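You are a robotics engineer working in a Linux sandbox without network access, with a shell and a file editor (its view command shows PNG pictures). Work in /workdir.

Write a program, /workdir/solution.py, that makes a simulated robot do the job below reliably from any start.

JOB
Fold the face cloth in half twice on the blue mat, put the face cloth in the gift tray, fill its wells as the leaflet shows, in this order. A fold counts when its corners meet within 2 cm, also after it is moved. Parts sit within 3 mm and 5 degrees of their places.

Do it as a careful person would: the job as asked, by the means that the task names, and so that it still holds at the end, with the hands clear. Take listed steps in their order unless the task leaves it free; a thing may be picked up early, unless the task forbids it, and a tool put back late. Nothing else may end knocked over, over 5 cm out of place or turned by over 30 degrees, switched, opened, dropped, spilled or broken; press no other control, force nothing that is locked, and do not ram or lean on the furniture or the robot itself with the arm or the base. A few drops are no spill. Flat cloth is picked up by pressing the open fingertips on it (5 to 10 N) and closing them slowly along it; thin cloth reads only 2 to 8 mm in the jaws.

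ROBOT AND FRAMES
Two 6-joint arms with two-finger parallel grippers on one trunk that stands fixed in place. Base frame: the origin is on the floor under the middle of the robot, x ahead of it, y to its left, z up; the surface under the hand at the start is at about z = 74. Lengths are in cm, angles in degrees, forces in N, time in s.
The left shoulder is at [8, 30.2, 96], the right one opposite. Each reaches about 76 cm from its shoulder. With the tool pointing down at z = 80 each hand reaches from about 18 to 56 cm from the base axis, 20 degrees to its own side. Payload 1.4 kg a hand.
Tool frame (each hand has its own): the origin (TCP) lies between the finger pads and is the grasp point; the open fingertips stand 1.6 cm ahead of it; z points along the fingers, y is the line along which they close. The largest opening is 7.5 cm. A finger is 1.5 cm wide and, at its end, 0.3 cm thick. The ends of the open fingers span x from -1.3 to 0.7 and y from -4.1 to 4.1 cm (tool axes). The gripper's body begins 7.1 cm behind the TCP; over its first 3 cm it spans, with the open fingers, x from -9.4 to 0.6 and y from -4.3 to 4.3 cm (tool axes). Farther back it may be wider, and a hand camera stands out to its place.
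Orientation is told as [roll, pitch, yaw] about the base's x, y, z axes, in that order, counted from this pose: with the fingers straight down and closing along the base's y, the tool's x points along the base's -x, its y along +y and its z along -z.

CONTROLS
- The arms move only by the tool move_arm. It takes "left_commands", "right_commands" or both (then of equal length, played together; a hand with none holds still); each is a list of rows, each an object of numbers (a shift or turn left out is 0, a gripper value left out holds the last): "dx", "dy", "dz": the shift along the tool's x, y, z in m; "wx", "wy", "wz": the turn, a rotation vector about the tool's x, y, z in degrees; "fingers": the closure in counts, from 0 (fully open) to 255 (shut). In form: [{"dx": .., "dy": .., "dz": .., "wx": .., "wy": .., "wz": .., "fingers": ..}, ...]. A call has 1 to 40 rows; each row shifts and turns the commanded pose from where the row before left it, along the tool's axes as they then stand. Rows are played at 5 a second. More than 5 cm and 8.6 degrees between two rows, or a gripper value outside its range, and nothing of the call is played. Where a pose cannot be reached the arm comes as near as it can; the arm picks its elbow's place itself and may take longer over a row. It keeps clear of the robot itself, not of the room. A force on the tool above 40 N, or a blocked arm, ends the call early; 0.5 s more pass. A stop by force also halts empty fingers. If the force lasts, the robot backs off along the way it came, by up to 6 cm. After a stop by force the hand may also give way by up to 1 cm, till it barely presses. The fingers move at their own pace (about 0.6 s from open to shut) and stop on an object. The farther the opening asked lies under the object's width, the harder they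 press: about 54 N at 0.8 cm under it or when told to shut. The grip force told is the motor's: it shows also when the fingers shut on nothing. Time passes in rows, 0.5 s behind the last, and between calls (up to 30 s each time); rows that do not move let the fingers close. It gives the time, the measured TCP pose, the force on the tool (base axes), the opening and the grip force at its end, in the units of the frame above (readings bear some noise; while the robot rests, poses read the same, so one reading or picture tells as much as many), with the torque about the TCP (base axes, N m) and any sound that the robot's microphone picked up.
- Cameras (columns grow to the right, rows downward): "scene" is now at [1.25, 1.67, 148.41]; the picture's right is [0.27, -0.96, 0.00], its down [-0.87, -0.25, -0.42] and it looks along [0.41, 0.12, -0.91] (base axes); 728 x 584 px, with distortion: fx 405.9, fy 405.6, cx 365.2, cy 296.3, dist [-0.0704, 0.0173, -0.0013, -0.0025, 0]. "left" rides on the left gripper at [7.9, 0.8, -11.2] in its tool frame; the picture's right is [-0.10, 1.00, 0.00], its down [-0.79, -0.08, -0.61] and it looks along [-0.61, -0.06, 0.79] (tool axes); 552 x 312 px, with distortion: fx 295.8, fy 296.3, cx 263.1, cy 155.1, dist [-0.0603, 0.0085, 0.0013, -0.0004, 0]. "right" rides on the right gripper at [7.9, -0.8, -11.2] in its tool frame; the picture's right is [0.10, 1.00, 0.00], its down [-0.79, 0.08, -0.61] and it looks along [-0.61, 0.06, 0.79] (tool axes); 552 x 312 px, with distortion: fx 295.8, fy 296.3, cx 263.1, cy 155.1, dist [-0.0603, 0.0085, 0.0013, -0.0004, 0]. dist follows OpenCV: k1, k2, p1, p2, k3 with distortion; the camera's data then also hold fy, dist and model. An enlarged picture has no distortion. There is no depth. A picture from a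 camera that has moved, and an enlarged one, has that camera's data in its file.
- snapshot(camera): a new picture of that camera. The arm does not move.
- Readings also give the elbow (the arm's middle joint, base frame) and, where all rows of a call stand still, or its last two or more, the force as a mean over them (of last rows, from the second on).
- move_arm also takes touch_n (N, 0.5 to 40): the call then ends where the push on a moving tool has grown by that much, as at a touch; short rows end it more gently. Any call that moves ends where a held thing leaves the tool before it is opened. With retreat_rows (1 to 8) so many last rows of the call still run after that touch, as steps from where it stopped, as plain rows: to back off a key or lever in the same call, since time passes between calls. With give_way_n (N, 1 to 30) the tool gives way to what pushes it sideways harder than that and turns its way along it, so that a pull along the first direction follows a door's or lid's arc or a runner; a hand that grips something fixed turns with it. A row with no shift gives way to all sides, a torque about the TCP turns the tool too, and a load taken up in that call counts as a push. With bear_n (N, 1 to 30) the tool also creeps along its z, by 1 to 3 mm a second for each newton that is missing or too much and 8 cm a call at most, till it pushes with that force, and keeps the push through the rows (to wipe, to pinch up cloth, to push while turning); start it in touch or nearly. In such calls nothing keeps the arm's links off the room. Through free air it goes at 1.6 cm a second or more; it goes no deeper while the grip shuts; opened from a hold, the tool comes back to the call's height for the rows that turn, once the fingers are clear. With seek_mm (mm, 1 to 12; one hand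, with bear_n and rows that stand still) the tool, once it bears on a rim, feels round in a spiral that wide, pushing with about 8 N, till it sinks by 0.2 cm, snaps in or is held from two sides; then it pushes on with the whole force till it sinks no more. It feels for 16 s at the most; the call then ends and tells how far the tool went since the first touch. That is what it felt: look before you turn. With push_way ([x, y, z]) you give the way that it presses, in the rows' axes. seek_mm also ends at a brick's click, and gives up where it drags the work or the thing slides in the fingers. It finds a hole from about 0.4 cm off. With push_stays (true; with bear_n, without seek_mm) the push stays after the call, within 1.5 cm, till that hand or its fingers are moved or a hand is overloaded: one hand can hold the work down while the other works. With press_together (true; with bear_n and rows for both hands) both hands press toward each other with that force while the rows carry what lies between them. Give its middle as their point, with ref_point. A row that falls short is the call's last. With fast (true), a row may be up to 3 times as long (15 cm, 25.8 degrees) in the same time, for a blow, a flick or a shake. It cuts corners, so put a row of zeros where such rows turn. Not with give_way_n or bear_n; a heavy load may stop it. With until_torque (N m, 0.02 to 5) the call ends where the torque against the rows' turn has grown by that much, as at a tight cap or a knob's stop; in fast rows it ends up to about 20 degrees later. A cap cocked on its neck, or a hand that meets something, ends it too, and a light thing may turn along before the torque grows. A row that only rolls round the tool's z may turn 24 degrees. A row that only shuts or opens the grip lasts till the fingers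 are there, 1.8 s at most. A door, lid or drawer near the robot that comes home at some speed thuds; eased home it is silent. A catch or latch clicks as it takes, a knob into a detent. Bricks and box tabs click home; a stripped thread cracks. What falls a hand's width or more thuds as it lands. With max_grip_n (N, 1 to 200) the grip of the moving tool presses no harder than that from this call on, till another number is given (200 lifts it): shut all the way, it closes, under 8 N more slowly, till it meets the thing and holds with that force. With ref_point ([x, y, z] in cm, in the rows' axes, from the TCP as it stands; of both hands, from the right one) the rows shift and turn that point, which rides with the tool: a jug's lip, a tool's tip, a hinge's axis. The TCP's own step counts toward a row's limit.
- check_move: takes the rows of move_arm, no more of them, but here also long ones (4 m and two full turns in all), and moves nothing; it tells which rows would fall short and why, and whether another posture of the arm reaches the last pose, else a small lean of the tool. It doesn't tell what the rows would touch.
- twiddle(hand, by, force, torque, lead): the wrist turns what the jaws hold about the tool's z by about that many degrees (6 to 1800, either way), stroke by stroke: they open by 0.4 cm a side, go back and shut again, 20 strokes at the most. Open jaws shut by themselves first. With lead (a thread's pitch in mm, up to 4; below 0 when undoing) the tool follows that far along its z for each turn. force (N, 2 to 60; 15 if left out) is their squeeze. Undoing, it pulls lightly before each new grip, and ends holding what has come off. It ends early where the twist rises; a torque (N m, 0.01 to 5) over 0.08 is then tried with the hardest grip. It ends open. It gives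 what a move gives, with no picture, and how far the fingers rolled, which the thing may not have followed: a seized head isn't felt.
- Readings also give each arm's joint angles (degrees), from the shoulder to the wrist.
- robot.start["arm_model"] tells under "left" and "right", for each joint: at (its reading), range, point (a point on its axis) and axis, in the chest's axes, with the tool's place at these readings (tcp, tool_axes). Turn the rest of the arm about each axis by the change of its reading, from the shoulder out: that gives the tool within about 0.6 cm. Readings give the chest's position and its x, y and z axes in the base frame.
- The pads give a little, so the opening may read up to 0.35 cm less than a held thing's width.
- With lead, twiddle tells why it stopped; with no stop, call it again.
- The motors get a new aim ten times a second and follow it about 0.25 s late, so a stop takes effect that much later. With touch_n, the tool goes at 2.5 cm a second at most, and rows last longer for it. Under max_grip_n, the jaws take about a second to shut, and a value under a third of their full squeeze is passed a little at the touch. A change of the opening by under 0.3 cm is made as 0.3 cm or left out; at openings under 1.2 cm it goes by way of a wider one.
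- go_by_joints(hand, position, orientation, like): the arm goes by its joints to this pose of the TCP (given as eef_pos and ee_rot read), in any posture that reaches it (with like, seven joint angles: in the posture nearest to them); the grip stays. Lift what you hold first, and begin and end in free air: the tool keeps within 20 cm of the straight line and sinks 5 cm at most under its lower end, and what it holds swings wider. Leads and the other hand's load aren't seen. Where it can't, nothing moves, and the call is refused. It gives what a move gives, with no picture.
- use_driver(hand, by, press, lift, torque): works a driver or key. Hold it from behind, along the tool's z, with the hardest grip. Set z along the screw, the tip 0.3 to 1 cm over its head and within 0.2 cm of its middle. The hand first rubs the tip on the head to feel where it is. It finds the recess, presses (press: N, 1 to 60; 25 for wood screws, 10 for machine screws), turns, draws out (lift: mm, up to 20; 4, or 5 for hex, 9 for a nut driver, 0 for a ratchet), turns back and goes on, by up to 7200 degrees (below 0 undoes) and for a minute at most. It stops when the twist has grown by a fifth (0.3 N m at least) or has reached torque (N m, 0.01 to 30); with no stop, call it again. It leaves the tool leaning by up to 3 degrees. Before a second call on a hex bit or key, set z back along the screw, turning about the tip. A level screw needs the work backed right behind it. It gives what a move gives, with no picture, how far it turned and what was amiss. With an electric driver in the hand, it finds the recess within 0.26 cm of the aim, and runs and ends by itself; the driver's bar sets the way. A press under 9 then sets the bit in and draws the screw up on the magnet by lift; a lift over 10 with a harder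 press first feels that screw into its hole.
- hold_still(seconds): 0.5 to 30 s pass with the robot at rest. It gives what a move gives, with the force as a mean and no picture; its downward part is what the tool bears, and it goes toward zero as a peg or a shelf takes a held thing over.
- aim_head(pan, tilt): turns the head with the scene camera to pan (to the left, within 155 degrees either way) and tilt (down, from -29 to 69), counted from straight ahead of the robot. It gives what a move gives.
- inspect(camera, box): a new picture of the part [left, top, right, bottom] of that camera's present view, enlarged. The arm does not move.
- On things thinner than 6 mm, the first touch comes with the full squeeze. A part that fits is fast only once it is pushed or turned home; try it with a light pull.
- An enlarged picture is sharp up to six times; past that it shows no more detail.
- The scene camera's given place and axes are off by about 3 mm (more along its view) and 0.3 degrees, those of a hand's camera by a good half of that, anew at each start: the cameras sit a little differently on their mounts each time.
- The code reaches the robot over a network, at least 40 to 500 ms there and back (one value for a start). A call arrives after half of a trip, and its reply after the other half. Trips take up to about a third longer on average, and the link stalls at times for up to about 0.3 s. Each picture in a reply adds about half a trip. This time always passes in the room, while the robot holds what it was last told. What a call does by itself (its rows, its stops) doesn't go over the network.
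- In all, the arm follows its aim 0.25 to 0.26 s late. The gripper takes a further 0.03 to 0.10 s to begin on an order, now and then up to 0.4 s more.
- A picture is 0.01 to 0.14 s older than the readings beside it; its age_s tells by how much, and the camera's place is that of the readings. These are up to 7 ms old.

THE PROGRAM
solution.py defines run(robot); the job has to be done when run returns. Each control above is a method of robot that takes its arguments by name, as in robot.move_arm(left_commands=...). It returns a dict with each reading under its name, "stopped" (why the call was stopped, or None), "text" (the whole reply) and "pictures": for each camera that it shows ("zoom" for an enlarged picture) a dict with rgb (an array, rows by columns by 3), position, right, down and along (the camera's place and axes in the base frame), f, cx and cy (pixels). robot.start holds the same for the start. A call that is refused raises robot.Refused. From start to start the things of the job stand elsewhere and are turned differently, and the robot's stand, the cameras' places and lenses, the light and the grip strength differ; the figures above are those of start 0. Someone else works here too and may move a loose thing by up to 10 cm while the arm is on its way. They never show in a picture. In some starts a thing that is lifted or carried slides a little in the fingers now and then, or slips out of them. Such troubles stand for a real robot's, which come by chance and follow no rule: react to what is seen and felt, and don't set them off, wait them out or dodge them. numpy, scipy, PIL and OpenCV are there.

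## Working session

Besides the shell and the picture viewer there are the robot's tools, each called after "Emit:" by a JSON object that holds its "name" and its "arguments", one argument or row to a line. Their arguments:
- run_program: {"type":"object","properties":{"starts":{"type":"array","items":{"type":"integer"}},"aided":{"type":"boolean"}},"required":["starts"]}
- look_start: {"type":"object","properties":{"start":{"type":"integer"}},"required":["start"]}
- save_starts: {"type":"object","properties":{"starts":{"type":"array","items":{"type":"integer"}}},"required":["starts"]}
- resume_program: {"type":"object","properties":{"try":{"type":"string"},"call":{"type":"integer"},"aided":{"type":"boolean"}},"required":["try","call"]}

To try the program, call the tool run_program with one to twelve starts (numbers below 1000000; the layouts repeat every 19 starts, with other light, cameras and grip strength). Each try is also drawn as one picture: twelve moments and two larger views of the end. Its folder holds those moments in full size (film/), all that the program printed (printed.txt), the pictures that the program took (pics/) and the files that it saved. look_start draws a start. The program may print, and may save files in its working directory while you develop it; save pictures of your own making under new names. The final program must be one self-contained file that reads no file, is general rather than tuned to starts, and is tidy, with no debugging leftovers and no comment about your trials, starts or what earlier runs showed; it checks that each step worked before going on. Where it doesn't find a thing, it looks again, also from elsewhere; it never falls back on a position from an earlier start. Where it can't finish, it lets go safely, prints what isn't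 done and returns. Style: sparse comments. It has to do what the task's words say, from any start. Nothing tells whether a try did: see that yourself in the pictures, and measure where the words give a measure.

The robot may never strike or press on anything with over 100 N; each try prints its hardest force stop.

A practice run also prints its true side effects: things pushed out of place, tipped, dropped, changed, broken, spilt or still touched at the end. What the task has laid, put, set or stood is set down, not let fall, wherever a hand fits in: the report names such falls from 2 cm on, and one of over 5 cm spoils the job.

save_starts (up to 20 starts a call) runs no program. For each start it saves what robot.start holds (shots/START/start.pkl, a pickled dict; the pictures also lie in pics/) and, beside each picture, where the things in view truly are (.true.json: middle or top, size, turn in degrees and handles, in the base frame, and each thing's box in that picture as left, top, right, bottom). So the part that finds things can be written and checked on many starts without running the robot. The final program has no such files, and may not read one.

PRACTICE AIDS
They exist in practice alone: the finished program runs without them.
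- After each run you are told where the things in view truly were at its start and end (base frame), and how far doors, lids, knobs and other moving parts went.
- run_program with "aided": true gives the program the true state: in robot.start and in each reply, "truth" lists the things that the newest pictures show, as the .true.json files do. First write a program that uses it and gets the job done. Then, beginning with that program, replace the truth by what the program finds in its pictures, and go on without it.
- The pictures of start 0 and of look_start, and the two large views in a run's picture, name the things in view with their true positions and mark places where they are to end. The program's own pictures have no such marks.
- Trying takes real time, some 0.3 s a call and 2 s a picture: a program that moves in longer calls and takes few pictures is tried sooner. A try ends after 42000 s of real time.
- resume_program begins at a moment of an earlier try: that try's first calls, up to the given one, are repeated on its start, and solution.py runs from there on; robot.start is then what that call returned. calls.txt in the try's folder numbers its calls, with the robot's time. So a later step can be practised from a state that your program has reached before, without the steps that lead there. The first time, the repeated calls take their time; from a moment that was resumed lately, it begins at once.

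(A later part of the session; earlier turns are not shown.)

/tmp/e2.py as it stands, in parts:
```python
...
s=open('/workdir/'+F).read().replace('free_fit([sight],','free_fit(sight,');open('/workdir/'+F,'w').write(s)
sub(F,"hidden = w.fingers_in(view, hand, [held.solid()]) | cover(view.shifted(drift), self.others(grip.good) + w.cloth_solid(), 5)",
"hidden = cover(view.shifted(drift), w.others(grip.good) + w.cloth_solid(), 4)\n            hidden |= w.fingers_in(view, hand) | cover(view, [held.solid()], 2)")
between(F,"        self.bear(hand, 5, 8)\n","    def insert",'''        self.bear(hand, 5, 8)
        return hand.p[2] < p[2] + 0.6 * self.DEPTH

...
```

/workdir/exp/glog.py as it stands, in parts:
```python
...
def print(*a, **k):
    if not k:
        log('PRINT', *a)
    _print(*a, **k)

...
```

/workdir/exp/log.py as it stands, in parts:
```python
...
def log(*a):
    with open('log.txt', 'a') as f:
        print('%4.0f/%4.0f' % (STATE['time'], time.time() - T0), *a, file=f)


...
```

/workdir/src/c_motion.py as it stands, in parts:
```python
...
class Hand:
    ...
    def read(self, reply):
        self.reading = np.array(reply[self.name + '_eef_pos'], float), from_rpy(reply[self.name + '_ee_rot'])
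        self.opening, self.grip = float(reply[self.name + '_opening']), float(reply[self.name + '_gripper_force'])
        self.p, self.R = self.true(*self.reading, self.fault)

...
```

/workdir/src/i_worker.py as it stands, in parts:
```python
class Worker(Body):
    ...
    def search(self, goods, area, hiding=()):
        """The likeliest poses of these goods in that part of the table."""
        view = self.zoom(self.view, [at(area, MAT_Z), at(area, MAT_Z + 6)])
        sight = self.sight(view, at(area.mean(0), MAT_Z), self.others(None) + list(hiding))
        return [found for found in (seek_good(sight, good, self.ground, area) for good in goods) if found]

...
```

```bash
cd /workdir && cat tools/t71.py; python3 tools/t71.py data/r033_176 data/r033_184 data/r033_171 data/r033_186 2>&1 | cut -c1-200
```

```text
"""corners in the fold's own axes after each call of the second fold"""
import sys,re,pickle,numpy as np
for r in sys.argv[1:]:
    L=open('/workdir/'+r+'/log.txt').read().split('\n')
    st={}
    with open('/workdir/'+r+'/state.pkl','rb') as f:
        while True:
            try: st.update(pickle.load(f))
            except EOFError: break
    _,ahead,side=list(st.values())[0]
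    i=[k for k,l in enumerate(L) if '== fold_twice' in l][0];j=[k for k,l in enumerate(L) if '== to_tray' in l][0]
    a=np.radians(ahead);M=np.array([[np.cos(a),np.sin(a)],[side*np.sin(a),-side*np.cos(a)]])
    C=lambda l:np.array(eval(re.search(r'\[\[.*\]\]',l)[0]))
    c0=C([l for l in L if '== fold_once' in l][0]);u=c0[:,:2]@M.T;order=np.lexsort((c0[:,2],u[:,1]<u[:,1].mean()));order=order[[0,1,3,2]];o=C(L[i])[order[0],:2]
    print('#',r,'side',side,order)
    for l in L[i:j+1]:
        m=re.search(r' (\d+r) .*?([lr])\[([-\d. ]+)\] e(\[.*?\]) Fz(\S+) o(\S+)',l)
        if 'shortfall' in l and '<' in l or 'sighted' in l: print('     ',l[10:60])
        if '[[' in l and m and 'quad' not in l:
            c=C(l)[order];p=np.array(m[3].split(),float)
            print(m[1].rjust(3),m[2],'(%.1f %.1f %.1f)'%(*(M@(p[:2]-o)),p[2]-74),'o'+m[6],*('%d(%.1f %.1f %.1f)'%(k,*(M@(q[:2]-(o if k==1 else c[0,:2]))),q[2]-74) for k,q in zip((1,2,3,0),c)),re.search(r't(\d+\.\d)',l)[0])
# data/r033_176 side 1 [1 2 3 0]
 1r l (-43.5 -52.5 25.1) o7.47 1(0.0 0.0 0.3) 2(0.0 0.9 0.8) 3(0.5 1.3 1.6) 0(0.7 -0.1 2.7) t77.1
36r l (1.8 -2.6 6.5) o7.47 1(0.0 0.0 0.3) 2(0.0 0.9 0.8) 3(0.5 1.3 1.6) 0(0.7 -0.1 2.7) t77.1
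          sighted left 0.00 [34.3  9.7 74. ] 0 lean 0
 1r l (1.9 -2.6 4.0) o7.47 1(0.0 0.0 0.3) 2(0.0 0.9 0.8) 3(0.5 1.3 1.6) 0(0.7 -0.1 2.7) t77.1
 1r l (2.3 -3.0 3.6) o7.47 1(0.0 0.0 0.3) 2(0.0 0.9 0.8) 3(0.5 1.3 1.6) 0(0.7 -0.1 2.7) t77.1
 7r l (2.3 -3.0 2.7) o7.47 1(0.0 0.0 0.3) 2(0.0 0.9 0.8) 3(0.5 1.3 1.6) 0(0.7 -0.0 2.7) t76.9
 7r l (2.3 -3.1 2.1) o7.47 1(0.1 -0.0 0.3) 2(-0.1 0.9 0.8) 3(0.5 1.3 1.6) 0(0.7 0.1 2.7) t76.9
10r l (5.7 -3.2 2.2) o1.35 1(5.6 -1.2 0.2) 2(0.0 1.4 1.3) 3(-0.1 2.2 2.9) 0(-0.4 0.9 5.7) t79.7
 1r l (5.7 -3.1 3.1) o1.27 1(5.5 -1.1 1.0) 2(0.0 1.4 2.2) 3(-0.1 2.1 3.8) 0(-0.4 0.8 6.6) t80.6
11r l (10.4 -3.2 15.5) o1.25 1(10.5 -1.0 13.3) 2(-0.2 1.3 14.5) 3(-0.6 2.0 16.0) 0(-1.6 0.6 18.7) t92.7
 1r l (10.9 -2.9 16.6) o1.23 1(11.1 -0.9 14.4) 2(-0.1 1.3 15.6) 3(-0.5 2.1 17.0) 0(-1.6 0.7 19.7) t93.7
15r l (2.3 17.5 16.6) o1.23 1(2.4 19.5 14.1) 2(-0.3 1.3 15.3) 3(-0.8 1.9 16.7) 0(-1.9 0.5 19.4) t93.4
10r l (-2.6 17.0 6.0) o1.23 1(-2.4 18.9 3.5) 2(-0.3 1.3 4.6) 3(-0.7 2.0 6.1) 0(-1.8 0.6 8.7) t82.7
 4r l (-3.4 17.2 4.4) o1.20 1(-3.9 19.0 2.0) 2(0.1 1.4 3.3) 3(0.2 2.2 4.9) 0(0.3 0.8 7.7) t81.7
 1r l (-4.7 16.8 3.8) o1.20 1(-5.1 18.6 1.5) 2(0.2 1.5 2.8) 3(0.3 2.2 4.3) 0(0.6 0.9 7.1) t81.1
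 1r l (-4.8 16.8 3.5) o1.20 1(-5.3 18.6 1.2) 2(0.3 1.5 2.5) 3(0.4 2.2 4.0) 0(0.6 0.9 6.8) t80.8
 7r l (-7.2 16.5 3.5) o5.42 1(-7.7 19.2 0.8) 2(-1.2 0.3 1.0) 3(-1.4 0.9 2.0) 0(-1.2 0.1 3.6) t78.2
 4r l (-7.5 16.5 8.8) o5.42 1(-7.9 19.3 0.8) 2(-1.7 -0.1 0.8) 3(-1.9 0.5 1.6) 0(-1.8 -0.5 3.0) t78.1
 2r l (-2.8 13.4 6.7) o0.00 1(-7.9 19.3 0.8) 2(-1.7 -0.1 0.8) 3(-1.9 0.5 1.6) 0(-1.8 -0.5 3.0) t78.1
 3r l (-2.9 13.6 3.4) o0.00 1(-7.8 19.3 0.8) 2(-1.5 0.2 0.8) 3(-1.8 0.6 1.8) 0(-1.7 -0.5 3.1) t77.9
 1r l (-2.8 13.6 3.5) o0.00 1(-7.8 19.3 0.8) 2(-1.5 0.2 0.8) 3(-1.8 0.6 1.8) 0(-1.7 -0.5 3.1) t77.9
15r l (-6.4 17.4 7.7) o0.00 1(-9.7 22.5 0.8) 2(-2.0 0.2 0.8) 3(-1.9 0.2 1.6) 0(-2.3 -0.6 2.1) t77.8
 1r l (-5.3 16.3 6.8) o0.00 1(-9.7 22.5 0.8) 2(-2.0 0.2 0.8) 3(-1.9 0.2 1.6) 0(-2.3 -0.6 2.1) t77.8
 3r l (-5.4 16.6 3.7) o0.00 1(-9.7 22.5 0.8) 2(-2.0 0.2 0.8) 3(-1.9 0.2 1.6) 0(-2.3 -0.6 2.2) t77.9
 1r l (-5.3 16.5 3.5) o0.00 1(-9.7 22.5 0.8) 2(-2.0 0.2 0.8) 3(-1.9 0.2 1.6) 0(-2.3 -0.6 2.2) t77.9
10r l (-6.3 17.4 7.3) o0.00 1(-9.7 22.5 0.8) 2(-2.0 0.2 0.8) 3(-1.9 0.2 1.6) 0(-2.3 -0.6 2.1) t77.9
 1r l (-5.4 16.5 6.4) o0.00 1(-9.7 22.5 0.8) 2(-2.0 0.2 0.8) 3(-1.9 0.2 1.6) 0(-2.3 -0.6 2.1) t77.9
 3r l (-5.4 16.4 3.4) o0.00 1(-9.7 22.5 0.8) 2(-2.0 0.2 0.8) 3(-1.9 0.2 1.6) 0(-2.3 -0.6 2.2) t78.0
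10r l (-6.3 17.4 7.3) o0.00 1(-9.7 22.5 0.8) 2(-2.1 0.2 0.8) 3(-2.0 0.2 1.6) 0(-2.3 -0.7 2.1) t77.9
 1r l (-6.3 17.4 7.6) o4.01 1(-9.7 22.5 0.8) 2(-2.1 0.2 0.8) 3(-2.0 0.2 1.6) 0(-2.3 -0.7 2.1) t77.9
 3r l (-6.4 17.4 12.2) o4.01 1(-9.7 22.5 0.8) 2(-2.1 0.2 0.8) 3(-2.0 0.2 1.6) 0(-2.3 -0.7 2.1) t77.9
36r l (-43.3 -52.7 24.6) o4.01 1(-9.7 22.5 0.8) 2(-2.1 0.2 0.8) 3(-2.0 0.2 1.6) 0(-2.3 -0.7 2.1) t77.9
# data/r033_184 side 1 [1 2 3 0]
 1r r (-3.5 40.7 23.9) o7.47 1(0.0 0.0 0.4) 2(0.8 0.7 0.9) 3(-0.1 0.7 2.0) 0(0.5 -0.4 3.2) t77.2
18r r (3.0 -3.6 6.3) o7.47 1(0.0 0.0 0.4) 2(0.8 0.7 0.9) 3(-0.1 0.7 2.0) 0(0.5 -0.4 3.2) t77.2
          sighted right 0.79 [32.1  0.2 74. ] -4 lean 0
 1r r (2.2 -3.6 3.8) o7.47 1(0.0 0.0 0.4) 2(0.8 0.7 0.9) 3(-0.1 0.7 2.0) 0(0.5 -0.4 3.2) t77.2
 1r r (2.1 -3.6 3.5) o7.47 1(0.0 0.0 0.4) 2(0.8 0.7 0.9) 3(-0.1 0.7 2.0) 0(0.5 -0.4 3.2) t77.2
 7r r (2.1 -3.5 2.8) o7.47 1(0.0 0.0 0.4) 2(0.8 0.7 0.9) 3(0.0 0.7 2.0) 0(0.7 -0.4 3.3) t77.3
 7r r (2.2 -3.4 2.6) o7.47 1(0.0 0.0 0.4) 2(0.8 0.7 0.9) 3(0.0 0.7 2.0) 0(0.8 -0.4 3.3) t77.3
10r r (5.6 -3.1 2.7) o1.29 1(4.5 -0.9 1.9) 2(0.2 1.5 2.2) 3(-0.4 1.1 2.4) 0(0.8 1.2 4.7) t79.0
 1r r (5.6 -3.2 3.5) o1.26 1(4.4 -1.0 2.4) 2(0.2 1.6 2.7) 3(-0.3 1.2 2.9) 0(0.8 1.3 5.2) t79.5
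12r r (11.3 -3.4 15.3) o1.22 1(10.0 -1.4 13.9) 2(0.2 1.5 14.2) 3(-0.4 1.2 14.3) 0(0.1 1.3 16.8) t91.3
 1r r (11.6 -3.7 16.7) o1.22 1(10.5 -1.7 15.3) 2(0.2 1.6 15.6) 3(-0.4 1.2 15.7) 0(-0.0 1.3 18.2) t92.8
15r r (2.8 18.9 16.5) o1.22 1(1.4 20.8 15.2) 2(0.2 1.5 15.4) 3(-0.4 1.2 15.5) 0(-0.0 1.3 18.1) t92.6
10r r (-2.3 18.8 6.5) o1.22 1(-3.4 20.8 5.1) 2(0.2 1.5 5.3) 3(-0.4 1.2 5.4) 0(-0.0 1.3 8.0) t82.5
 4r r (-3.3 18.6 4.1) o1.15 1(-4.6 20.6 3.4) 2(0.2 1.5 3.4) 3(-0.2 1.2 3.8) 0(1.2 1.2 6.1) t80.1
 1r r (-4.1 18.9 4.1) o1.15 1(-5.4 20.8 3.3) 2(0.3 1.5 3.4) 3(-0.1 1.2 3.8) 0(1.3 1.2 6.1) t80.1
 1r r (-4.3 19.0 3.6) o1.15 1(-5.6 20.9 2.8) 2(0.3 1.6 2.9) 3(-0.1 1.2 3.4) 0(1.3 1.2 5.6) t79.6
 7r r (-6.4 19.2 3.6) o5.22 1(-8.2 23.0 0.9) 2(0.7 0.5 1.4) 3(-0.5 0.1 3.1) 0(-0.1 -0.7 3.6) t77.8
 4r r (-6.9 19.1 9.2) o5.51 1(-8.4 23.1 0.8) 2(0.6 0.5 1.3) 3(-0.9 0.0 2.0) 0(-1.0 -1.1 2.4) t77.7
 2r r (-2.5 16.0 7.1) o0.00 1(-8.4 23.1 0.8) 2(0.6 0.5 1.3) 3(-0.9 0.0 2.0) 0(-1.0 -1.1 2.4) t77.7
 3r r (-2.5 15.9 3.6) o0.00 1(-8.4 23.1 0.8) 2(0.6 0.5 1.3) 3(-0.9 0.0 2.0) 0(-0.9 -1.2 2.4) t77.8
 1r r (-2.4 16.0 3.5) o0.00 1(-8.4 23.1 0.8) 2(0.6 0.5 1.3) 3(-0.9 0.0 2.0) 0(-0.9 -1.2 2.4) t77.8
15r r (-5.7 19.8 7.9) o0.00 1(-9.9 25.7 0.8) 2(0.9 0.1 1.3) 3(-0.6 0.0 1.9) 0(-1.1 -0.8 1.9) t77.5
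 1r r (-4.7 18.8 7.0) o0.00 1(-9.9 25.7 0.8) 2(0.9 0.1 1.3) 3(-0.6 0.0 1.9) 0(-1.1 -0.8 1.9) t77.5
 3r r (-4.7 18.8 3.5) o0.00 1(-9.9 25.7 0.8) 2(0.9 0.1 1.3) 3(-0.6 0.0 1.9) 0(-1.1 -0.8 1.9) t77.6
 1r r (-4.7 18.7 3.3) o0.00 1(-9.9 25.7 0.8) 2(0.9 0.1 1.3) 3(-0.6 0.0 1.8) 0(-1.1 -0.8 1.9) t77.6
10r r (-5.7 19.7 7.7) o0.00 1(-9.9 25.7 0.8) 2(0.9 0.1 1.3) 3(-0.6 0.0 1.8) 0(-1.1 -0.7 1.8) t77.6
 1r r (-4.8 18.7 6.7) o0.00 1(-9.9 25.7 0.8) 2(0.9 0.1 1.3) 3(-0.6 0.0 1.8) 0(-1.1 -0.7 1.8) t77.6
 3r r (-4.8 18.7 3.4) o0.00 1(-9.9 25.7 0.8) 2(0.9 0.1 1.3) 3(-0.6 0.0 1.8) 0(-1.1 -0.8 1.8) t77.6
10r r (-5.6 19.6 7.8) o0.00 1(-9.9 25.7 0.8) 2(0.9 0.1 1.2) 3(-0.6 0.0 1.8) 0(-1.1 -0.7 1.8) t77.6
 1r r (-5.6 19.7 7.8) o4.00 1(-9.9 25.7 0.8) 2(0.9 0.1 1.2) 3(-0.6 0.0 1.8) 0(-1.1 -0.7 1.8) t77.6
 3r r (-5.7 19.7 12.0) o4.00 1(-9.9 25.7 0.8) 2(0.9 0.1 1.2) 3(-0.6 0.0 1.8) 0(-1.1 -0.7 1.8) t77.6
18r r (-3.8 40.5 23.9) o4.00 1(-9.9 25.7 0.8) 2(0.9 0.1 1.2) 3(-0.6 0.0 1.8) 0(-1.1 -0.7 1.8) t77.6
# data/r033_171 side 1 [1 2 3 0]
 1r l (-37.2 -50.1 25.4) o7.49 1(0.0 0.0 0.4) 2(0.2 0.4 1.1) 3(0.2 -0.1 1.9) 0(0.6 -0.7 2.8) t77.2
33r l (3.1 -4.1 6.2) o7.49 1(0.0 0.0 0.4) 2(0.2 0.4 1.1) 3(0.2 -0.1 1.9) 0(0.6 -0.7 2.8) t77.2
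          sighted left 0.17 [26.6 10.9 74. ] -5 lean 15
 1r l (3.0 -4.1 3.5) o7.49 1(0.0 0.0 0.4) 2(0.2 0.4 1.1) 3(0.2 -0.1 1.9) 0(0.6 -0.7 2.8) t77.2
 1r l (3.3 -4.4 3.5) o7.49 1(0.0 0.0 0.4) 2(0.2 0.4 1.1) 3(0.2 -0.1 1.9) 0(0.6 -0.7 2.8) t77.2
 1r l (3.5 -4.2 3.5) o7.49 1(0.0 0.0 0.4) 2(0.2 0.4 1.1) 3(0.2 -0.1 1.9) 0(0.6 -0.7 2.8) t77.2
 7r l (3.5 -4.3 2.8) o7.49 1(0.0 0.0 0.4) 2(0.2 0.4 1.1) 3(0.2 -0.1 1.9) 0(0.6 -0.7 2.8) t77.2
 7r l (3.5 -4.3 2.3) o7.49 1(0.0 0.0 0.4) 2(0.2 0.4 1.2) 3(0.2 -0.1 1.9) 0(0.7 -0.8 3.0) t77.2
10r l (7.4 -3.8 2.4) o1.44 1(5.2 -0.0 0.7) 2(-0.3 0.1 1.4) 3(0.0 0.0 2.8) 0(0.7 -0.6 6.7) t80.7
 1r l (6.9 -4.2 3.5) o1.40 1(4.6 -0.5 1.6) 2(-0.3 0.1 2.3) 3(0.1 0.1 3.7) 0(0.9 -0.6 7.6) t81.6
11r l (11.4 -4.4 15.4) o1.36 1(9.3 -0.3 13.0) 2(-0.4 0.1 13.6) 3(-0.3 0.0 15.2) 0(-0.4 -0.6 19.1) t93.1
 1r l (11.9 -4.0 16.6) o1.36 1(9.9 -0.1 14.1) 2(-0.4 0.1 14.8) 3(-0.4 0.0 16.3) 0(-0.6 -0.6 20.2) t94.2
15r l (18.1 17.8 17.0) o1.36 1(16.6 21.9 14.0) 2(-0.3 0.2 14.7) 3(-0.3 0.1 16.2) 0(-0.7 -0.5 20.2) t94.2
10r l (12.7 18.3 6.7) o1.36 1(11.4 22.1 3.5) 2(-0.3 0.2 4.2) 3(-0.3 0.1 5.7) 0(-0.6 -0.4 9.7) t83.7
 4r l (11.7 18.9 4.7) o1.33 1(9.8 22.9 2.3) 2(0.1 0.1 3.2) 3(0.7 -0.0 4.8) 0(2.1 -0.9 8.6) t82.6
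 1r l (11.3 18.8 4.2) o1.33 1(9.2 22.8 2.0) 2(0.2 0.2 2.8) 3(0.9 -0.1 4.4) 0(2.3 -0.9 8.2) t82.2
 1r l (11.2 18.9 3.9) o1.33 1(9.1 22.9 1.7) 2(0.2 0.2 2.6) 3(0.9 -0.1 4.2) 0(2.4 -0.9 7.9) t81.9
 7r l (9.2 19.4 3.5) o5.46 1(6.6 23.8 0.8) 2(0.2 0.3 1.7) 3(0.5 0.2 2.8) 0(1.1 -0.4 4.1) t78.2
 4r l (8.4 18.5 8.7) o5.42 1(5.7 23.5 0.8) 2(0.0 0.2 1.5) 3(-0.0 -0.1 2.2) 0(-0.0 -0.8 2.7) t78.1
 2r l (12.5 15.4 6.8) o0.00 1(5.7 23.5 0.8) 2(0.0 0.2 1.5) 3(-0.0 -0.1 2.2) 0(-0.0 -0.8 2.7) t78.1
 3r l (12.3 15.5 3.6) o0.00 1(5.7 23.5 0.8) 2(0.0 0.2 1.5) 3(-0.0 -0.1 2.2) 0(-0.1 -0.9 2.7) t78.1
 1r l (12.4 15.4 3.4) o0.00 1(5.7 23.5 0.8) 2(0.0 0.2 1.5) 3(0.1 -0.1 2.2) 0(0.0 -0.9 2.7) t78.1
15r l (9.9 19.9 7.2) o0.00 1(4.7 26.4 0.8) 2(0.0 0.1 1.4) 3(-0.1 0.0 2.1) 0(-0.2 -0.5 2.7) t77.8
 1r l (10.4 18.7 6.4) o0.00 1(4.7 26.4 0.8) 2(0.0 0.1 1.4) 3(-0.1 0.0 2.1) 0(-0.2 -0.5 2.7) t77.8
 3r l (10.5 18.7 3.5) o0.00 1(4.7 26.4 0.8) 2(0.0 0.1 1.4) 3(-0.1 0.0 2.1) 0(-0.1 -0.5 2.7) t77.9
 1r l (10.4 18.7 3.5) o0.00 1(4.7 26.4 0.8) 2(0.0 0.1 1.4) 3(-0.1 0.0 2.1) 0(-0.1 -0.5 2.7) t77.9
10r l (10.0 20.1 7.1) o0.00 1(4.7 26.5 0.8) 2(0.0 0.0 1.4) 3(-0.1 -0.1 2.0) 0(-0.2 -0.6 2.6) t77.8
 1r l (10.6 18.9 6.1) o0.00 1(4.7 26.5 0.8) 2(0.0 0.0 1.4) 3(-0.1 -0.1 2.0) 0(-0.2 -0.6 2.6) t77.8
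 3r l (10.6 19.0 3.5) o0.00 1(4.7 26.5 0.8) 2(0.0 0.0 1.4) 3(-0.1 -0.1 2.0) 0(-0.1 -0.6 2.6) t77.9
 1r l (10.6 19.0 3.4) o0.00 1(4.7 26.5 0.8) 2(0.0 0.0 1.4) 3(-0.1 -0.1 2.0) 0(-0.1 -0.6 2.6) t77.9
10r l (10.0 19.9 6.8) o0.00 1(4.7 26.5 0.8) 2(0.0 0.0 1.3) 3(-0.1 0.0 2.0) 0(-0.1 -0.5 2.5) t77.8
 1r l (9.9 19.9 7.1) o3.99 1(4.7 26.5 0.8) 2(0.0 0.0 1.3) 3(-0.1 0.0 2.0) 0(-0.1 -0.5 2.5) t77.8
 3r l (9.9 19.8 12.2) o3.99 1(4.7 26.5 0.8) 2(0.0 0.0 1.3) 3(-0.1 0.0 2.0) 0(-0.1 -0.5 2.5) t77.8
38r l (-37.2 -50.3 25.0) o3.99 1(4.7 26.5 0.8) 2(0.0 0.0 1.3) 3(-0.1 0.0 2.0) 0(-0.1 -0.5 2.5) t77.8
# data/r033_186 side 1 [1 2 3 0]
 1r l (-37.8 -48.9 25.2) o7.47 1(0.0 0.0 0.3) 2(0.3 0.7 0.9) 3(-0.1 1.0 1.7) 0(0.2 -0.3 2.4) t77.0
33r l (2.5 -3.8 6.6) o7.47 1(0.0 0.0 0.3) 2(0.3 0.7 0.9) 3(-0.1 1.0 1.7) 0(0.2 -0.3 2.4) t77.0
          sighted left 0.51 [27.8 12.9 74. ] -3 lean 0
 1r l (2.1 -3.8 3.9) o7.47 1(0.0 0.0 0.3) 2(0.3 0.7 0.9) 3(-0.1 1.0 1.7) 0(0.2 -0.3 2.4) t77.0
 1r l (1.9 -3.7 3.6) o7.47 1(0.0 0.0 0.3) 2(0.3 0.7 0.9) 3(-0.1 1.0 1.7) 0(0.2 -0.3 2.4) t77.0
 7r l (1.9 -3.6 2.8) o7.47 1(0.0 0.0 0.3) 2(0.3 0.7 0.9) 3(-0.1 1.0 1.7) 0(0.2 -0.2 2.3) t76.8
 7r l (2.1 -3.7 2.3) o7.47 1(0.0 0.0 0.3) 2(0.3 0.7 0.9) 3(0.0 1.0 1.7) 0(0.2 -0.2 2.4) t76.8
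10r l (5.5 -3.7 2.4) o1.36 1(4.6 -0.8 0.3) 2(0.7 1.4 1.7) 3(0.5 1.8 2.5) 0(0.5 0.8 3.5) t78.7
 1r l (5.3 -3.6 3.5) o1.30 1(4.4 -0.7 1.2) 2(0.7 1.3 2.8) 3(0.5 1.7 3.5) 0(0.5 0.7 4.5) t79.7
12r l (10.8 -3.6 15.7) o1.27 1(10.1 -0.7 13.1) 2(0.5 1.4 14.8) 3(0.1 1.7 15.6) 0(-0.1 0.7 16.5) t91.6
 1r l (11.1 -3.4 16.5) o1.27 1(10.5 -0.7 13.9) 2(0.4 1.4 15.5) 3(-0.0 1.8 16.3) 0(-0.2 0.7 17.3) t92.3
15r l (7.6 18.1 16.8) o1.27 1(6.8 20.8 14.0) 2(0.3 1.4 15.7) 3(-0.1 1.8 16.5) 0(-0.3 0.7 17.4) t92.5
10r l (2.4 17.6 6.4) o1.27 1(1.8 20.2 3.5) 2(0.4 1.4 5.2) 3(-0.0 1.8 6.0) 0(-0.2 0.7 6.9) t82.0
 4r l (1.2 17.8 4.4) o1.21 1(-0.1 20.3 2.0) 2(1.1 1.5 3.8) 3(0.9 1.9 4.4) 0(1.0 0.9 5.5) t80.7
 1r l (0.6 17.7 4.1) o1.21 1(-0.6 20.2 1.7) 2(1.2 1.4 3.5) 3(1.0 1.8 4.1) 0(1.1 0.9 5.2) t80.3
 1r l (0.4 17.7 3.7) o1.21 1(-0.8 20.1 1.4) 2(1.2 1.5 3.2) 3(1.0 1.9 3.8) 0(1.1 0.9 4.9) t80.0
 7r l (-1.7 17.6 3.4) o5.42 1(-3.4 21.1 0.9) 2(0.4 0.6 1.3) 3(-0.4 0.7 3.3) 0(-0.1 -0.4 3.8) t78.0
 4r l (-2.0 17.5 8.8) o5.42 1(-3.7 21.3 0.8) 2(0.3 0.5 1.2) 3(-0.9 0.2 1.6) 0(-0.9 -1.1 2.2) t78.0
 2r l (2.6 14.7 7.0) o0.00 1(-3.7 21.3 0.8) 2(0.3 0.5 1.2) 3(-0.9 0.2 1.6) 0(-0.9 -1.1 2.2) t78.0
 3r l (2.4 14.7 3.4) o0.00 1(-3.7 21.3 0.8) 2(0.3 0.5 1.2) 3(-0.9 0.2 1.7) 0(-0.9 -1.2 2.2) t78.0
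 1r l (2.6 14.6 3.3) o0.00 1(-3.7 21.3 0.8) 2(0.3 0.5 1.2) 3(-0.9 0.2 1.7) 0(-0.9 -1.2 2.2) t78.0
15r l (-0.9 18.5 7.7) o0.00 1(-5.9 24.1 0.8) 2(0.6 0.5 1.2) 3(-0.5 0.3 1.0) 0(-0.4 -1.1 1.7) t77.6
 1r l (-0.1 17.4 6.6) o0.00 1(-5.9 24.1 0.8) 2(0.6 0.5 1.2) 3(-0.5 0.3 1.0) 0(-0.4 -1.1 1.7) t77.6
 3r l (-0.1 17.6 3.6) o0.00 1(-5.9 24.1 0.8) 2(0.6 0.5 1.2) 3(-0.5 0.3 1.0) 0(-0.4 -1.1 1.7) t77.6
 1r l (-0.1 17.6 3.4) o0.00 1(-5.9 24.1 0.8) 2(0.6 0.5 1.2) 3(-0.5 0.3 1.0) 0(-0.4 -1.1 1.7) t77.6
10r l (-0.8 18.4 7.5) o0.00 1(-5.9 24.1 0.8) 2(0.6 0.5 1.2) 3(-0.5 0.3 1.0) 0(-0.4 -1.1 1.7) t77.7
 1r l (0.0 17.3 6.6) o0.00 1(-5.9 24.1 0.8) 2(0.6 0.5 1.2) 3(-0.5 0.3 1.0) 0(-0.4 -1.1 1.7) t77.7
 3r l (-0.1 17.5 3.5) o0.00 1(-5.9 24.1 0.8) 2(0.6 0.5 1.2) 3(-0.5 0.3 1.0) 0(-0.4 -1.1 1.7) t77.7
10r l (-0.9 18.5 7.6) o0.00 1(-5.9 24.1 0.8) 2(0.6 0.5 1.2) 3(-0.5 0.3 1.0) 0(-0.4 -1.1 1.7) t77.8
 1r l (-0.9 18.5 7.6) o4.00 1(-5.9 24.1 0.8) 2(0.6 0.5 1.2) 3(-0.5 0.3 1.0) 0(-0.4 -1.1 1.7) t77.8
 3r l (-0.9 18.4 12.0) o4.00 1(-5.9 24.1 0.8) 2(0.6 0.5 1.2) 3(-0.5 0.3 1.0) 0(-0.4 -1.1 1.7) t77.8
37r l (-37.9 -49.4 24.7) o4.00 1(-5.9 24.1 0.8) 2(0.6 0.5 1.2) 3(-0.5 0.3 1.0) 0(-0.4 -1.1 1.7) t77.8
```

```bash
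cd /workdir && cat > tools/t76.py <<'EOF'
"""corner offsets (a, b) relative to corner 1 on the mat after fold 2 and in the tray after letting go; tuning"""
import sys,re,pickle,glob,numpy as np
np.set_printoptions(precision=2,suppress=True,linewidth=200)
def load(r):
    L=open(r+'/log.txt').read().split('\n')
    st={}
    with open(r+'/state.pkl','rb') as f:
        while True:
            try: st.update(pickle.load(f))
            except EOFError: break
    _,ahead,side=list(st.values())[0]
    C=lambda l:np.array(eval(re.search(r'\[\[.*\]\]',l)[0]))
    i=[k for k,l in enumerate(L) if '== fold_twice' in l][0];j=[k for k,l in enumerate(L) if '== to_tray' in l][0]
    a=np.radians(ahead);M=np.array([[np.cos(a),np.sin(a)],[side*np.sin(a),-side*np.cos(a)]])
    c0=C([l for l in L if '== fold_once' in l][0]);u=c0[:,:2]@M.T;order=np.lexsort((c0[:,2],u[:,1]<u[:,1].mean()));order=order[[0,1,3,2]]
    one=c0[order][:,:2]@M.T
    mat=C(L[i])[order][:,:2]@M.T
    rows=[l for l in L[i:j] if re.search(r' \d+r .*\[\[',l)]
    k=[n for n,l in enumerate(rows) if re.search(r' 7r .* o[456]\.\d\d',l)][-1]
    # heading of the lay-down from the hand's motion
    P=lambda l:np.array(re.search(r'[lr]\[([-\d. ]+)\] e',l)[1].split(),float)
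    m=[l for l in L[i:j+1] if '## laid' in l]
    if m:
        d={int(a):(float(b),float(c)) for a,b,c in re.findall(r'(\d)\((\S+) (\S+) \S+\)',m[0])}
        tray=np.array([d[o] for o in order])*[1,-side]
    else:
        v=P(rows[k-5])[:2]-P(rows[k-4])[:2];an=np.arctan2(v[1],v[0])
        tray=C(rows[k+1])[order][:,:2]@np.array([[np.cos(an),np.sin(an)],[side*np.sin(an),-side*np.cos(an)]]).T
    return np.r_[one[1]-one[0],one[2]-one[3]],mat-mat[0],tray-tray[0]
def mx(c): return np.linalg.norm(c[...,:,None,:]-c[...,None,:,:],axis=-1).max((-1,-2))
if __name__=='__main__':
    D={}
    for r in sorted(sum((glob.glob('/workdir/data/r%s_*'%n) for n in sys.argv[1:]),[])):
        try: D[r[-7:]]=load(r)
        except Exception as e: print(r,repr(e));continue
        o,m,t=D[r[-7:]];print(r[-7:],'one',o,'mat',m[1:].ravel().round(1),'%.1f'%mx(m),'d',(t-m)[1:].ravel().round(1),'%.1f'%mx(t))
    last=[k for k in D if k[:3]==sys.argv[-1]]
    mats=np.array([D[k][1] for k in last]);ds=np.array([v[2]-v[1] for v in D.values()])
    print('mat',mats.mean(0)[1:].ravel(),mats.std(0)[1:].ravel());print('d',ds.mean(0)[1:].ravel(),ds.std(0)[1:].ravel())
    def sh(s): return np.array([[0,0],[s[0],s[2]],[s[1]+s[3],s[4]-s[2]],[s[3],s[4]]])
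    rng=np.random.default_rng(0);noise=rng.normal(0,0.12,(len(mats),len(ds),4,2))
    def cost(s):
        m=mats[:,None]+sh(s)+noise;v=np.maximum(mx(m),mx(m+ds[None]))
        return (1/(1+np.exp(-(v-1.9)/0.12))).mean(),(v>2).mean(),np.median(v)
    from scipy.optimize import minimize
    print('now',cost(np.zeros(5)));r=minimize(lambda s:cost(s)[0],np.zeros(5),method='Powell');print('static lead, moving lead, aside, end shift, end run',r.x,cost(r.x))
EOF
python3 tools/t76.py 031 032 033
```

```text
/workdir/data/r031_133 IndexError('list index out of range')
/workdir/data/r031_135 IndexError('list index out of range')
/workdir/data/r031_140 IndexError('list index out of range')
/workdir/data/r031_143 IndexError('list index out of range')
/workdir/data/r031_146 IndexError('list index out of range')
/workdir/data/r031_147 IndexError('list index out of range')
/workdir/data/r032_152 IndexError('list index out of range')
/workdir/data/r032_153 IndexError('list index out of range')
/workdir/data/r032_154 IndexError('list index out of range')
/workdir/data/r032_155 IndexError('list index out of range')
/workdir/data/r032_156 IndexError('list index out of range')
/workdir/data/r032_157 IndexError('list index out of range')
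/workdir/data/r032_160 IndexError('list index out of range')
/workdir/data/r032_162 IndexError('list index out of range')
/workdir/data/r032_164 IndexError('list index out of range')
/workdir/data/r032_165 IndexError('list index out of range')
/workdir/data/r032_167 IndexError('list index out of range')
/workdir/data/r032_170 IndexError('list index out of range')
033_171 one [ 0.73  0.46 -0.45  0.93] mat [ 0.2  0.4  0.2 -0.1  0.6 -0.7] 1.2 d [-0.3 -0.2 -0.2  0.  -0.6 -0.1] 1.0
033_173 one [ 1.11  1.19 -0.59  1.06] mat [1.  1.1 0.2 1.3 0.9 0.3] 1.5 d [-0.   0.3 -0.1 -0.2 -0.7  0. ] 1.7
033_175 one [ 0.53  0.85 -0.78  0.94] mat [ 0.2  0.9 -0.3  1.2  0.6  0.3] 1.3 d [ 0.4 -0.  -0.2 -0.5 -0.8 -0.8] 1.6
033_176 one [ 0.2  1.1 -0.2  1. ] mat [ 0.   0.9  0.5  1.3  0.7 -0.1] 1.4 d [-1.7 -0.9 -2.3 -0.7 -2.5 -0.3] 1.9
033_177 one [ 0.42  0.69 -0.39  0.41] mat [ 0.   0.7 -0.4  1.3  0.3 -0.4] 1.8 d [ 0.7  0.3  0.1 -0.3 -0.6 -0.1] 1.8
033_179 one [ 0.81  0.89 -0.39  0.9 ] mat [0.5 0.9 0.3 1.5 0.7 0.3] 1.5 d [ 0.1 -0.1 -0.6 -0.8 -0.9 -0.9] 1.6
033_181 one [1.26 1.03 0.05 0.9 ] mat [1.  1.1 0.3 1.5 0.4 0.3] 1.5 d [ 0.1  0.2  0.  -0.3 -0.2 -0.2] 1.7
033_183 one [ 0.87  1.04 -0.07  1.12] mat [ 0.8  1.1  0.6  1.5  0.6 -0. ] 1.6 d [-0.2 -0.5  0.  -0.7 -0.4 -0.5] 1.4
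033_184 one [ 1.04  0.64 -0.55  0.93] mat [ 0.8  0.7 -0.1  0.7  0.5 -0.4] 1.3 d [-0.2 -0.2 -0.8 -0.6 -1.4 -0.7] 2.2
033_186 one [0.62 0.78 0.02 0.5 ] mat [ 0.3  0.7 -0.1  1.   0.2 -0.3] 1.3 d [-0.  -0.2 -0.8 -0.8 -1.1 -0.8] 2.0
033_187 one [ 1.09  1.21 -0.81  1.09] mat [1.1 1.  0.3 1.5 1.  1.1] 1.5 d [-0.9 -0.  -0.8  0.1 -1.3 -0.5] 1.7
033_189 one [ 0.7  0.5 -0.3  0.9] mat [ 0.1  0.5 -0.3  0.7  0.  -0.3] 1.0 d [ 0.2  0.1 -0.5 -0.4 -0.8 -0.5] 1.8
mat [ 0.5   0.83  0.1   1.11  0.53 -0.01] [0.39 0.23 0.3  0.46 0.27 0.47]
d [-0.15 -0.09 -0.52 -0.43 -0.93 -0.43] [0.6  0.33 0.63 0.29 0.57 0.3 ]
now (np.float64(0.42472832236261326), np.float64(0.3194444444444444), np.float64(1.8192180562318634))
static lead, moving lead, aside, end shift, end run [-0.81  0.01  0.16 -0.11  0.25] (np.float64(0.2609084543203365), np.float64(0.125), np.float64(1.657405899765982))
```

```bash
cd /workdir && python3 tools/t71.py data/r032_152 data/r031_133 2>&1 | cut -c1-120 | awk '/^#/{n=0} {n++; if (n==1||n>10&&n<22) print}'
```

```text
# data/r032_152 side 1 [1 2 3 0]
12r r (11.4 -2.9 15.3) o1.18 1(9.8 -1.1 13.6) 2(-0.2 1.6 14.2) 3(-0.4 0.8 14.1) 0(0.2 1.0 16.4) t91.2
 1r r (11.8 -3.0 16.7) o1.18 1(10.4 -1.1 15.0) 2(-0.3 1.7 15.6) 3(-0.4 0.9 15.5) 0(0.0 1.0 17.8) t92.6
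15r r (20.2 17.9 16.9) o1.18 1(18.9 20.0 15.3) 2(-0.1 1.7 15.8) 3(-0.3 0.9 15.8) 0(0.2 1.0 18.1) t93.0
10r r (15.1 18.7 6.6) o1.18 1(13.8 20.8 5.2) 2(-0.0 1.7 5.6) 3(-0.3 0.9 5.7) 0(0.3 1.0 8.0) t82.8
 4r r (14.0 18.7 4.5) o1.15 1(12.5 20.9 3.7) 2(0.2 1.6 4.1) 3(0.0 0.9 4.3) 0(1.3 0.7 6.5) t80.7
 1r r (13.2 19.0 4.0) o1.12 1(11.8 21.1 3.3) 2(0.4 1.6 3.7) 3(0.1 0.9 3.8) 0(1.4 0.6 6.0) t80.2
 1r r (13.1 19.0 3.5) o1.12 1(11.8 21.1 2.8) 2(0.3 1.7 3.2) 3(0.0 1.0 3.4) 0(1.4 0.7 5.5) t79.7
 8r r (10.7 19.5 3.4) o7.22 1(10.0 22.5 0.8) 2(0.6 1.4 1.4) 3(-0.7 1.0 1.6) 0(-0.5 0.2 2.7) t77.8
 4r r (9.7 19.8 9.1) o7.22 1(9.5 22.5 0.8) 2(0.5 1.4 1.3) 3(-0.8 0.9 1.5) 0(-0.8 0.1 2.4) t77.7
 2r r (13.1 16.0 6.9) o0.00 1(9.5 22.5 0.8) 2(0.5 1.4 1.3) 3(-0.8 0.9 1.5) 0(-0.8 0.1 2.4) t77.7
 3r r (12.9 15.9 3.5) o0.00 1(9.4 22.5 0.8) 2(0.6 1.5 1.3) 3(-0.8 0.8 1.6) 0(-0.7 -0.1 2.7) t77.7
# data/r031_133 side 1 [1 2 3 0]
 1r r (5.8 -2.3 3.8) o1.13 1(5.3 -0.2 2.7) 2(-0.0 -0.2 3.2) 3(-0.5 1.8 5.6) 0(-0.5 -0.6 6.4) t80.4
11r r (11.3 -2.1 15.5) o1.12 1(10.7 -0.4 14.2) 2(-0.1 -0.2 14.7) 3(-1.2 1.8 17.0) 0(-1.4 -0.6 17.8) t91.8
 1r r (11.4 -2.4 16.9) o1.12 1(11.1 -0.4 15.6) 2(-0.2 -0.3 16.0) 3(-1.3 1.7 18.3) 0(-1.5 -0.7 19.1) t93.1
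15r r (18.8 19.2 16.8) o1.11 1(18.2 21.1 15.7) 2(-0.1 -0.2 16.2) 3(-0.9 1.9 18.5) 0(-1.5 -0.5 19.3) t93.3
10r r (13.9 19.5 6.6) o1.11 1(13.5 21.6 5.6) 2(-0.2 -0.2 6.1) 3(-1.0 1.9 8.4) 0(-1.6 -0.5 9.2) t83.2
 4r r (13.0 19.6 4.5) o1.11 1(12.5 21.5 3.7) 2(-0.0 -0.2 4.2) 3(0.3 1.8 6.8) 0(-0.0 -0.6 7.6) t81.6
 1r r (12.2 19.7 4.2) o1.11 1(11.9 21.6 3.4) 2(-0.0 -0.2 3.9) 3(0.4 1.8 6.5) 0(0.1 -0.6 7.3) t81.3
 1r r (12.1 19.8 3.7) o1.11 1(11.7 21.7 3.1) 2(-0.0 -0.2 3.5) 3(0.4 1.8 6.1) 0(0.2 -0.6 6.9) t80.9
 8r r (9.0 20.2 3.4) o7.22 1(7.4 22.2 0.8) 2(0.4 -0.3 1.4) 3(1.0 1.9 1.5) 0(-0.1 -0.4 2.5) t78.1
 4r r (8.4 20.4 9.1) o7.20 1(7.0 22.0 0.8) 2(0.3 -0.3 1.3) 3(0.8 1.9 1.5) 0(-0.6 -0.8 2.3) t78.1
18r r (1.2 50.6 23.9) o7.20 1(7.0 22.0 0.8) 2(0.3 -0.3 1.3) 3(0.8 1.9 1.5) 0(-0.6 -0.8 2.3) t78.1
```

```bash
cd /workdir && sed -i "s/re.search(r' 7r .\* o\[456\]\\\\.\\\\d\\\\d',l)\]\[-1\]/re.search(r' [78]r .* o[4567]\\\\.\\\\d\\\\d',l) and 'bear_n' not in l][-1]/" tools/t76.py && grep -n "78\]r" tools/t76.py | cut -c1-150 && sed -i 's/v=P(rows\[k-5\])\[:2\]-P(rows\[k-4\])\[:2\]/v=P(rows[k-5])[:2]-P(rows[k-1])[:2]/' tools/t76.py && python3 tools/t76.py 031 032 033 | grep -v "^033"
```

```text
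19:    k=[n for n,l in enumerate(rows) if re.search(r' [78]r .* o[4567]\.\d\d',l) and 'bear_n' not in l][-1]
031_133 one [ 0.9  -0.31  0.    0.2 ] mat [ 0.5 -0.3  1.5  2.   0.8 -0.4] 2.5 d [-0.2  0.  -0.9 -0.  -1.3 -0.4] 3.0
031_135 one [ 0.56  0.83 -0.44  0.78] mat [ 0.3  0.8  0.2  0.5  0.6 -0.2] 1.0 d [-0.   0.  -0.3 -0.1 -0.7 -0. ] 1.1
031_140 one [ 0.89  0.61 -0.2   0.5 ] mat [ 0.7  0.6  0.9  1.9  0.4 -0.4] 2.4 d [-0.   0.  -0.3 -0.1 -0.5 -0.3] 2.6
031_143 one [ 1.26  0.81 -0.36  0.53] mat [1.1 0.8 2.4 1.8 2.6 0.5] 3.0 d [-0.9 -0.7 -0.7 -0.8 -1.3 -0.9] 2.0
031_146 one [ 0.6  -0.03 -0.39  0.22] mat [ 0.3 -0.   1.1  0.7  1.4 -0.8] 1.6 d [-1.9 -0.1 -2.5 -0.2 -2.7 -0. ] 1.6
031_147 one [ 0.98  0.82 -0.41  0.49] mat [ 0.8  0.9  1.3  1.4  1.5 -0.1] 1.9 d [-0.4 -0.4 -0.8 -0.4 -0.8 -0.5] 1.5
032_152 one [ 1.16  1.14 -0.63  1.53] mat [ 0.9  1.3 -0.1  0.6  0.6 -0.1] 1.5 d [-0.7  0.1 -0.8  0.2 -1.4  0.1] 1.7
032_153 one [ 0.93  0.66 -0.48  0.62] mat [ 0.7  0.7  0.2  1.   0.4 -0.4] 1.4 d [-0.1 -0.1 -0.6 -0.6 -0.8 -0.7] 2.0
032_154 one [ 1.11  1.28 -0.08  1.2 ] mat [1.  1.3 0.2 1.3 0.4 0.2] 1.6 d [-0.3  0.1 -0.7  0.3 -0.8  1. ] 1.7
032_155 one [ 0.83  0.97 -0.77  0.92] mat [0.5 0.9 0.3 2.  0.8 0.5] 2.0 d [-1.5  0.2 -2.6 -0.2 -3.1  0.2] 2.9
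032_156 one [ 0.64  0.85 -0.89  1.24] mat [ 0.2  0.9 -0.3  1.   0.6  0.3] 1.1 d [ 0.1  0.9 -0.6  0.3 -1.1  0.7] 1.8
032_157 one [ 1.18  1.14 -0.62  1.3 ] mat [ 0.9  1.1 -0.3  0.3  0.4 -0.1] 1.4 d [-0.1  0.4 -0.3  0.2 -0.8  0.4] 1.7
032_160 one [ 1.   0.9 -0.6  0.9] mat [ 0.7  0.9  0.3  1.   0.9 -0.1] 1.3 d [-0.3  0.  -1.1 -0.6 -1.5 -0.6] 1.9
032_162 one [ 1.26  1.03 -0.44  1.13] mat [ 0.9  1.1 -0.5  0.2 -0.1 -0.3] 1.7 d [-0.7 -0.5 -0.6 -0.6 -0.9 -0.6] 1.9
032_164 one [ 1.39  1.42 -0.11  1.4 ] mat [ 1.1  1.4 -0.   2.8  0.2  1.9] 2.8 d [-1.  -0.1 -0.9 -0.  -0.9  0.2] 2.9
032_165 one [ 1.06  1.36 -0.64  1.43] mat [ 1.   1.5 -0.1  1.   0.8  0.3] 1.7 d [-0.5 -0.5 -0.9 -0.8 -1.5 -0.8] 1.9
032_167 one [ 1.01  1.09 -0.29  0.7 ] mat [ 0.7  1.  -0.4  1.  -0.2 -0.1] 1.4 d [-0.7 -0.6 -0.7 -0.9 -0.6 -1. ] 1.7
032_170 one [ 0.95  0.86 -0.48  1.17] mat [ 0.5  0.9 -0.2  1.4  0.1  0.1] 1.4 d [-0.4  1.2 -0.9  1.  -1.   1.6] 2.6
mat [ 0.5   0.83  0.1   1.11  0.53 -0.01] [0.39 0.23 0.3  0.46 0.27 0.47]
d [-0.38 -0.03 -0.75 -0.29 -1.1  -0.23] [0.58 0.42 0.65 0.43 0.65 0.57]
now (np.float64(0.39230445654376206), np.float64(0.2833333333333333), np.float64(1.77630209723723))
static lead, moving lead, aside, end shift, end run [-0.5   0.06  0.09  0.11  0.13] (np.float64(0.30160112304813974), np.float64(0.17222222222222222), np.float64(1.68073734111723))
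```

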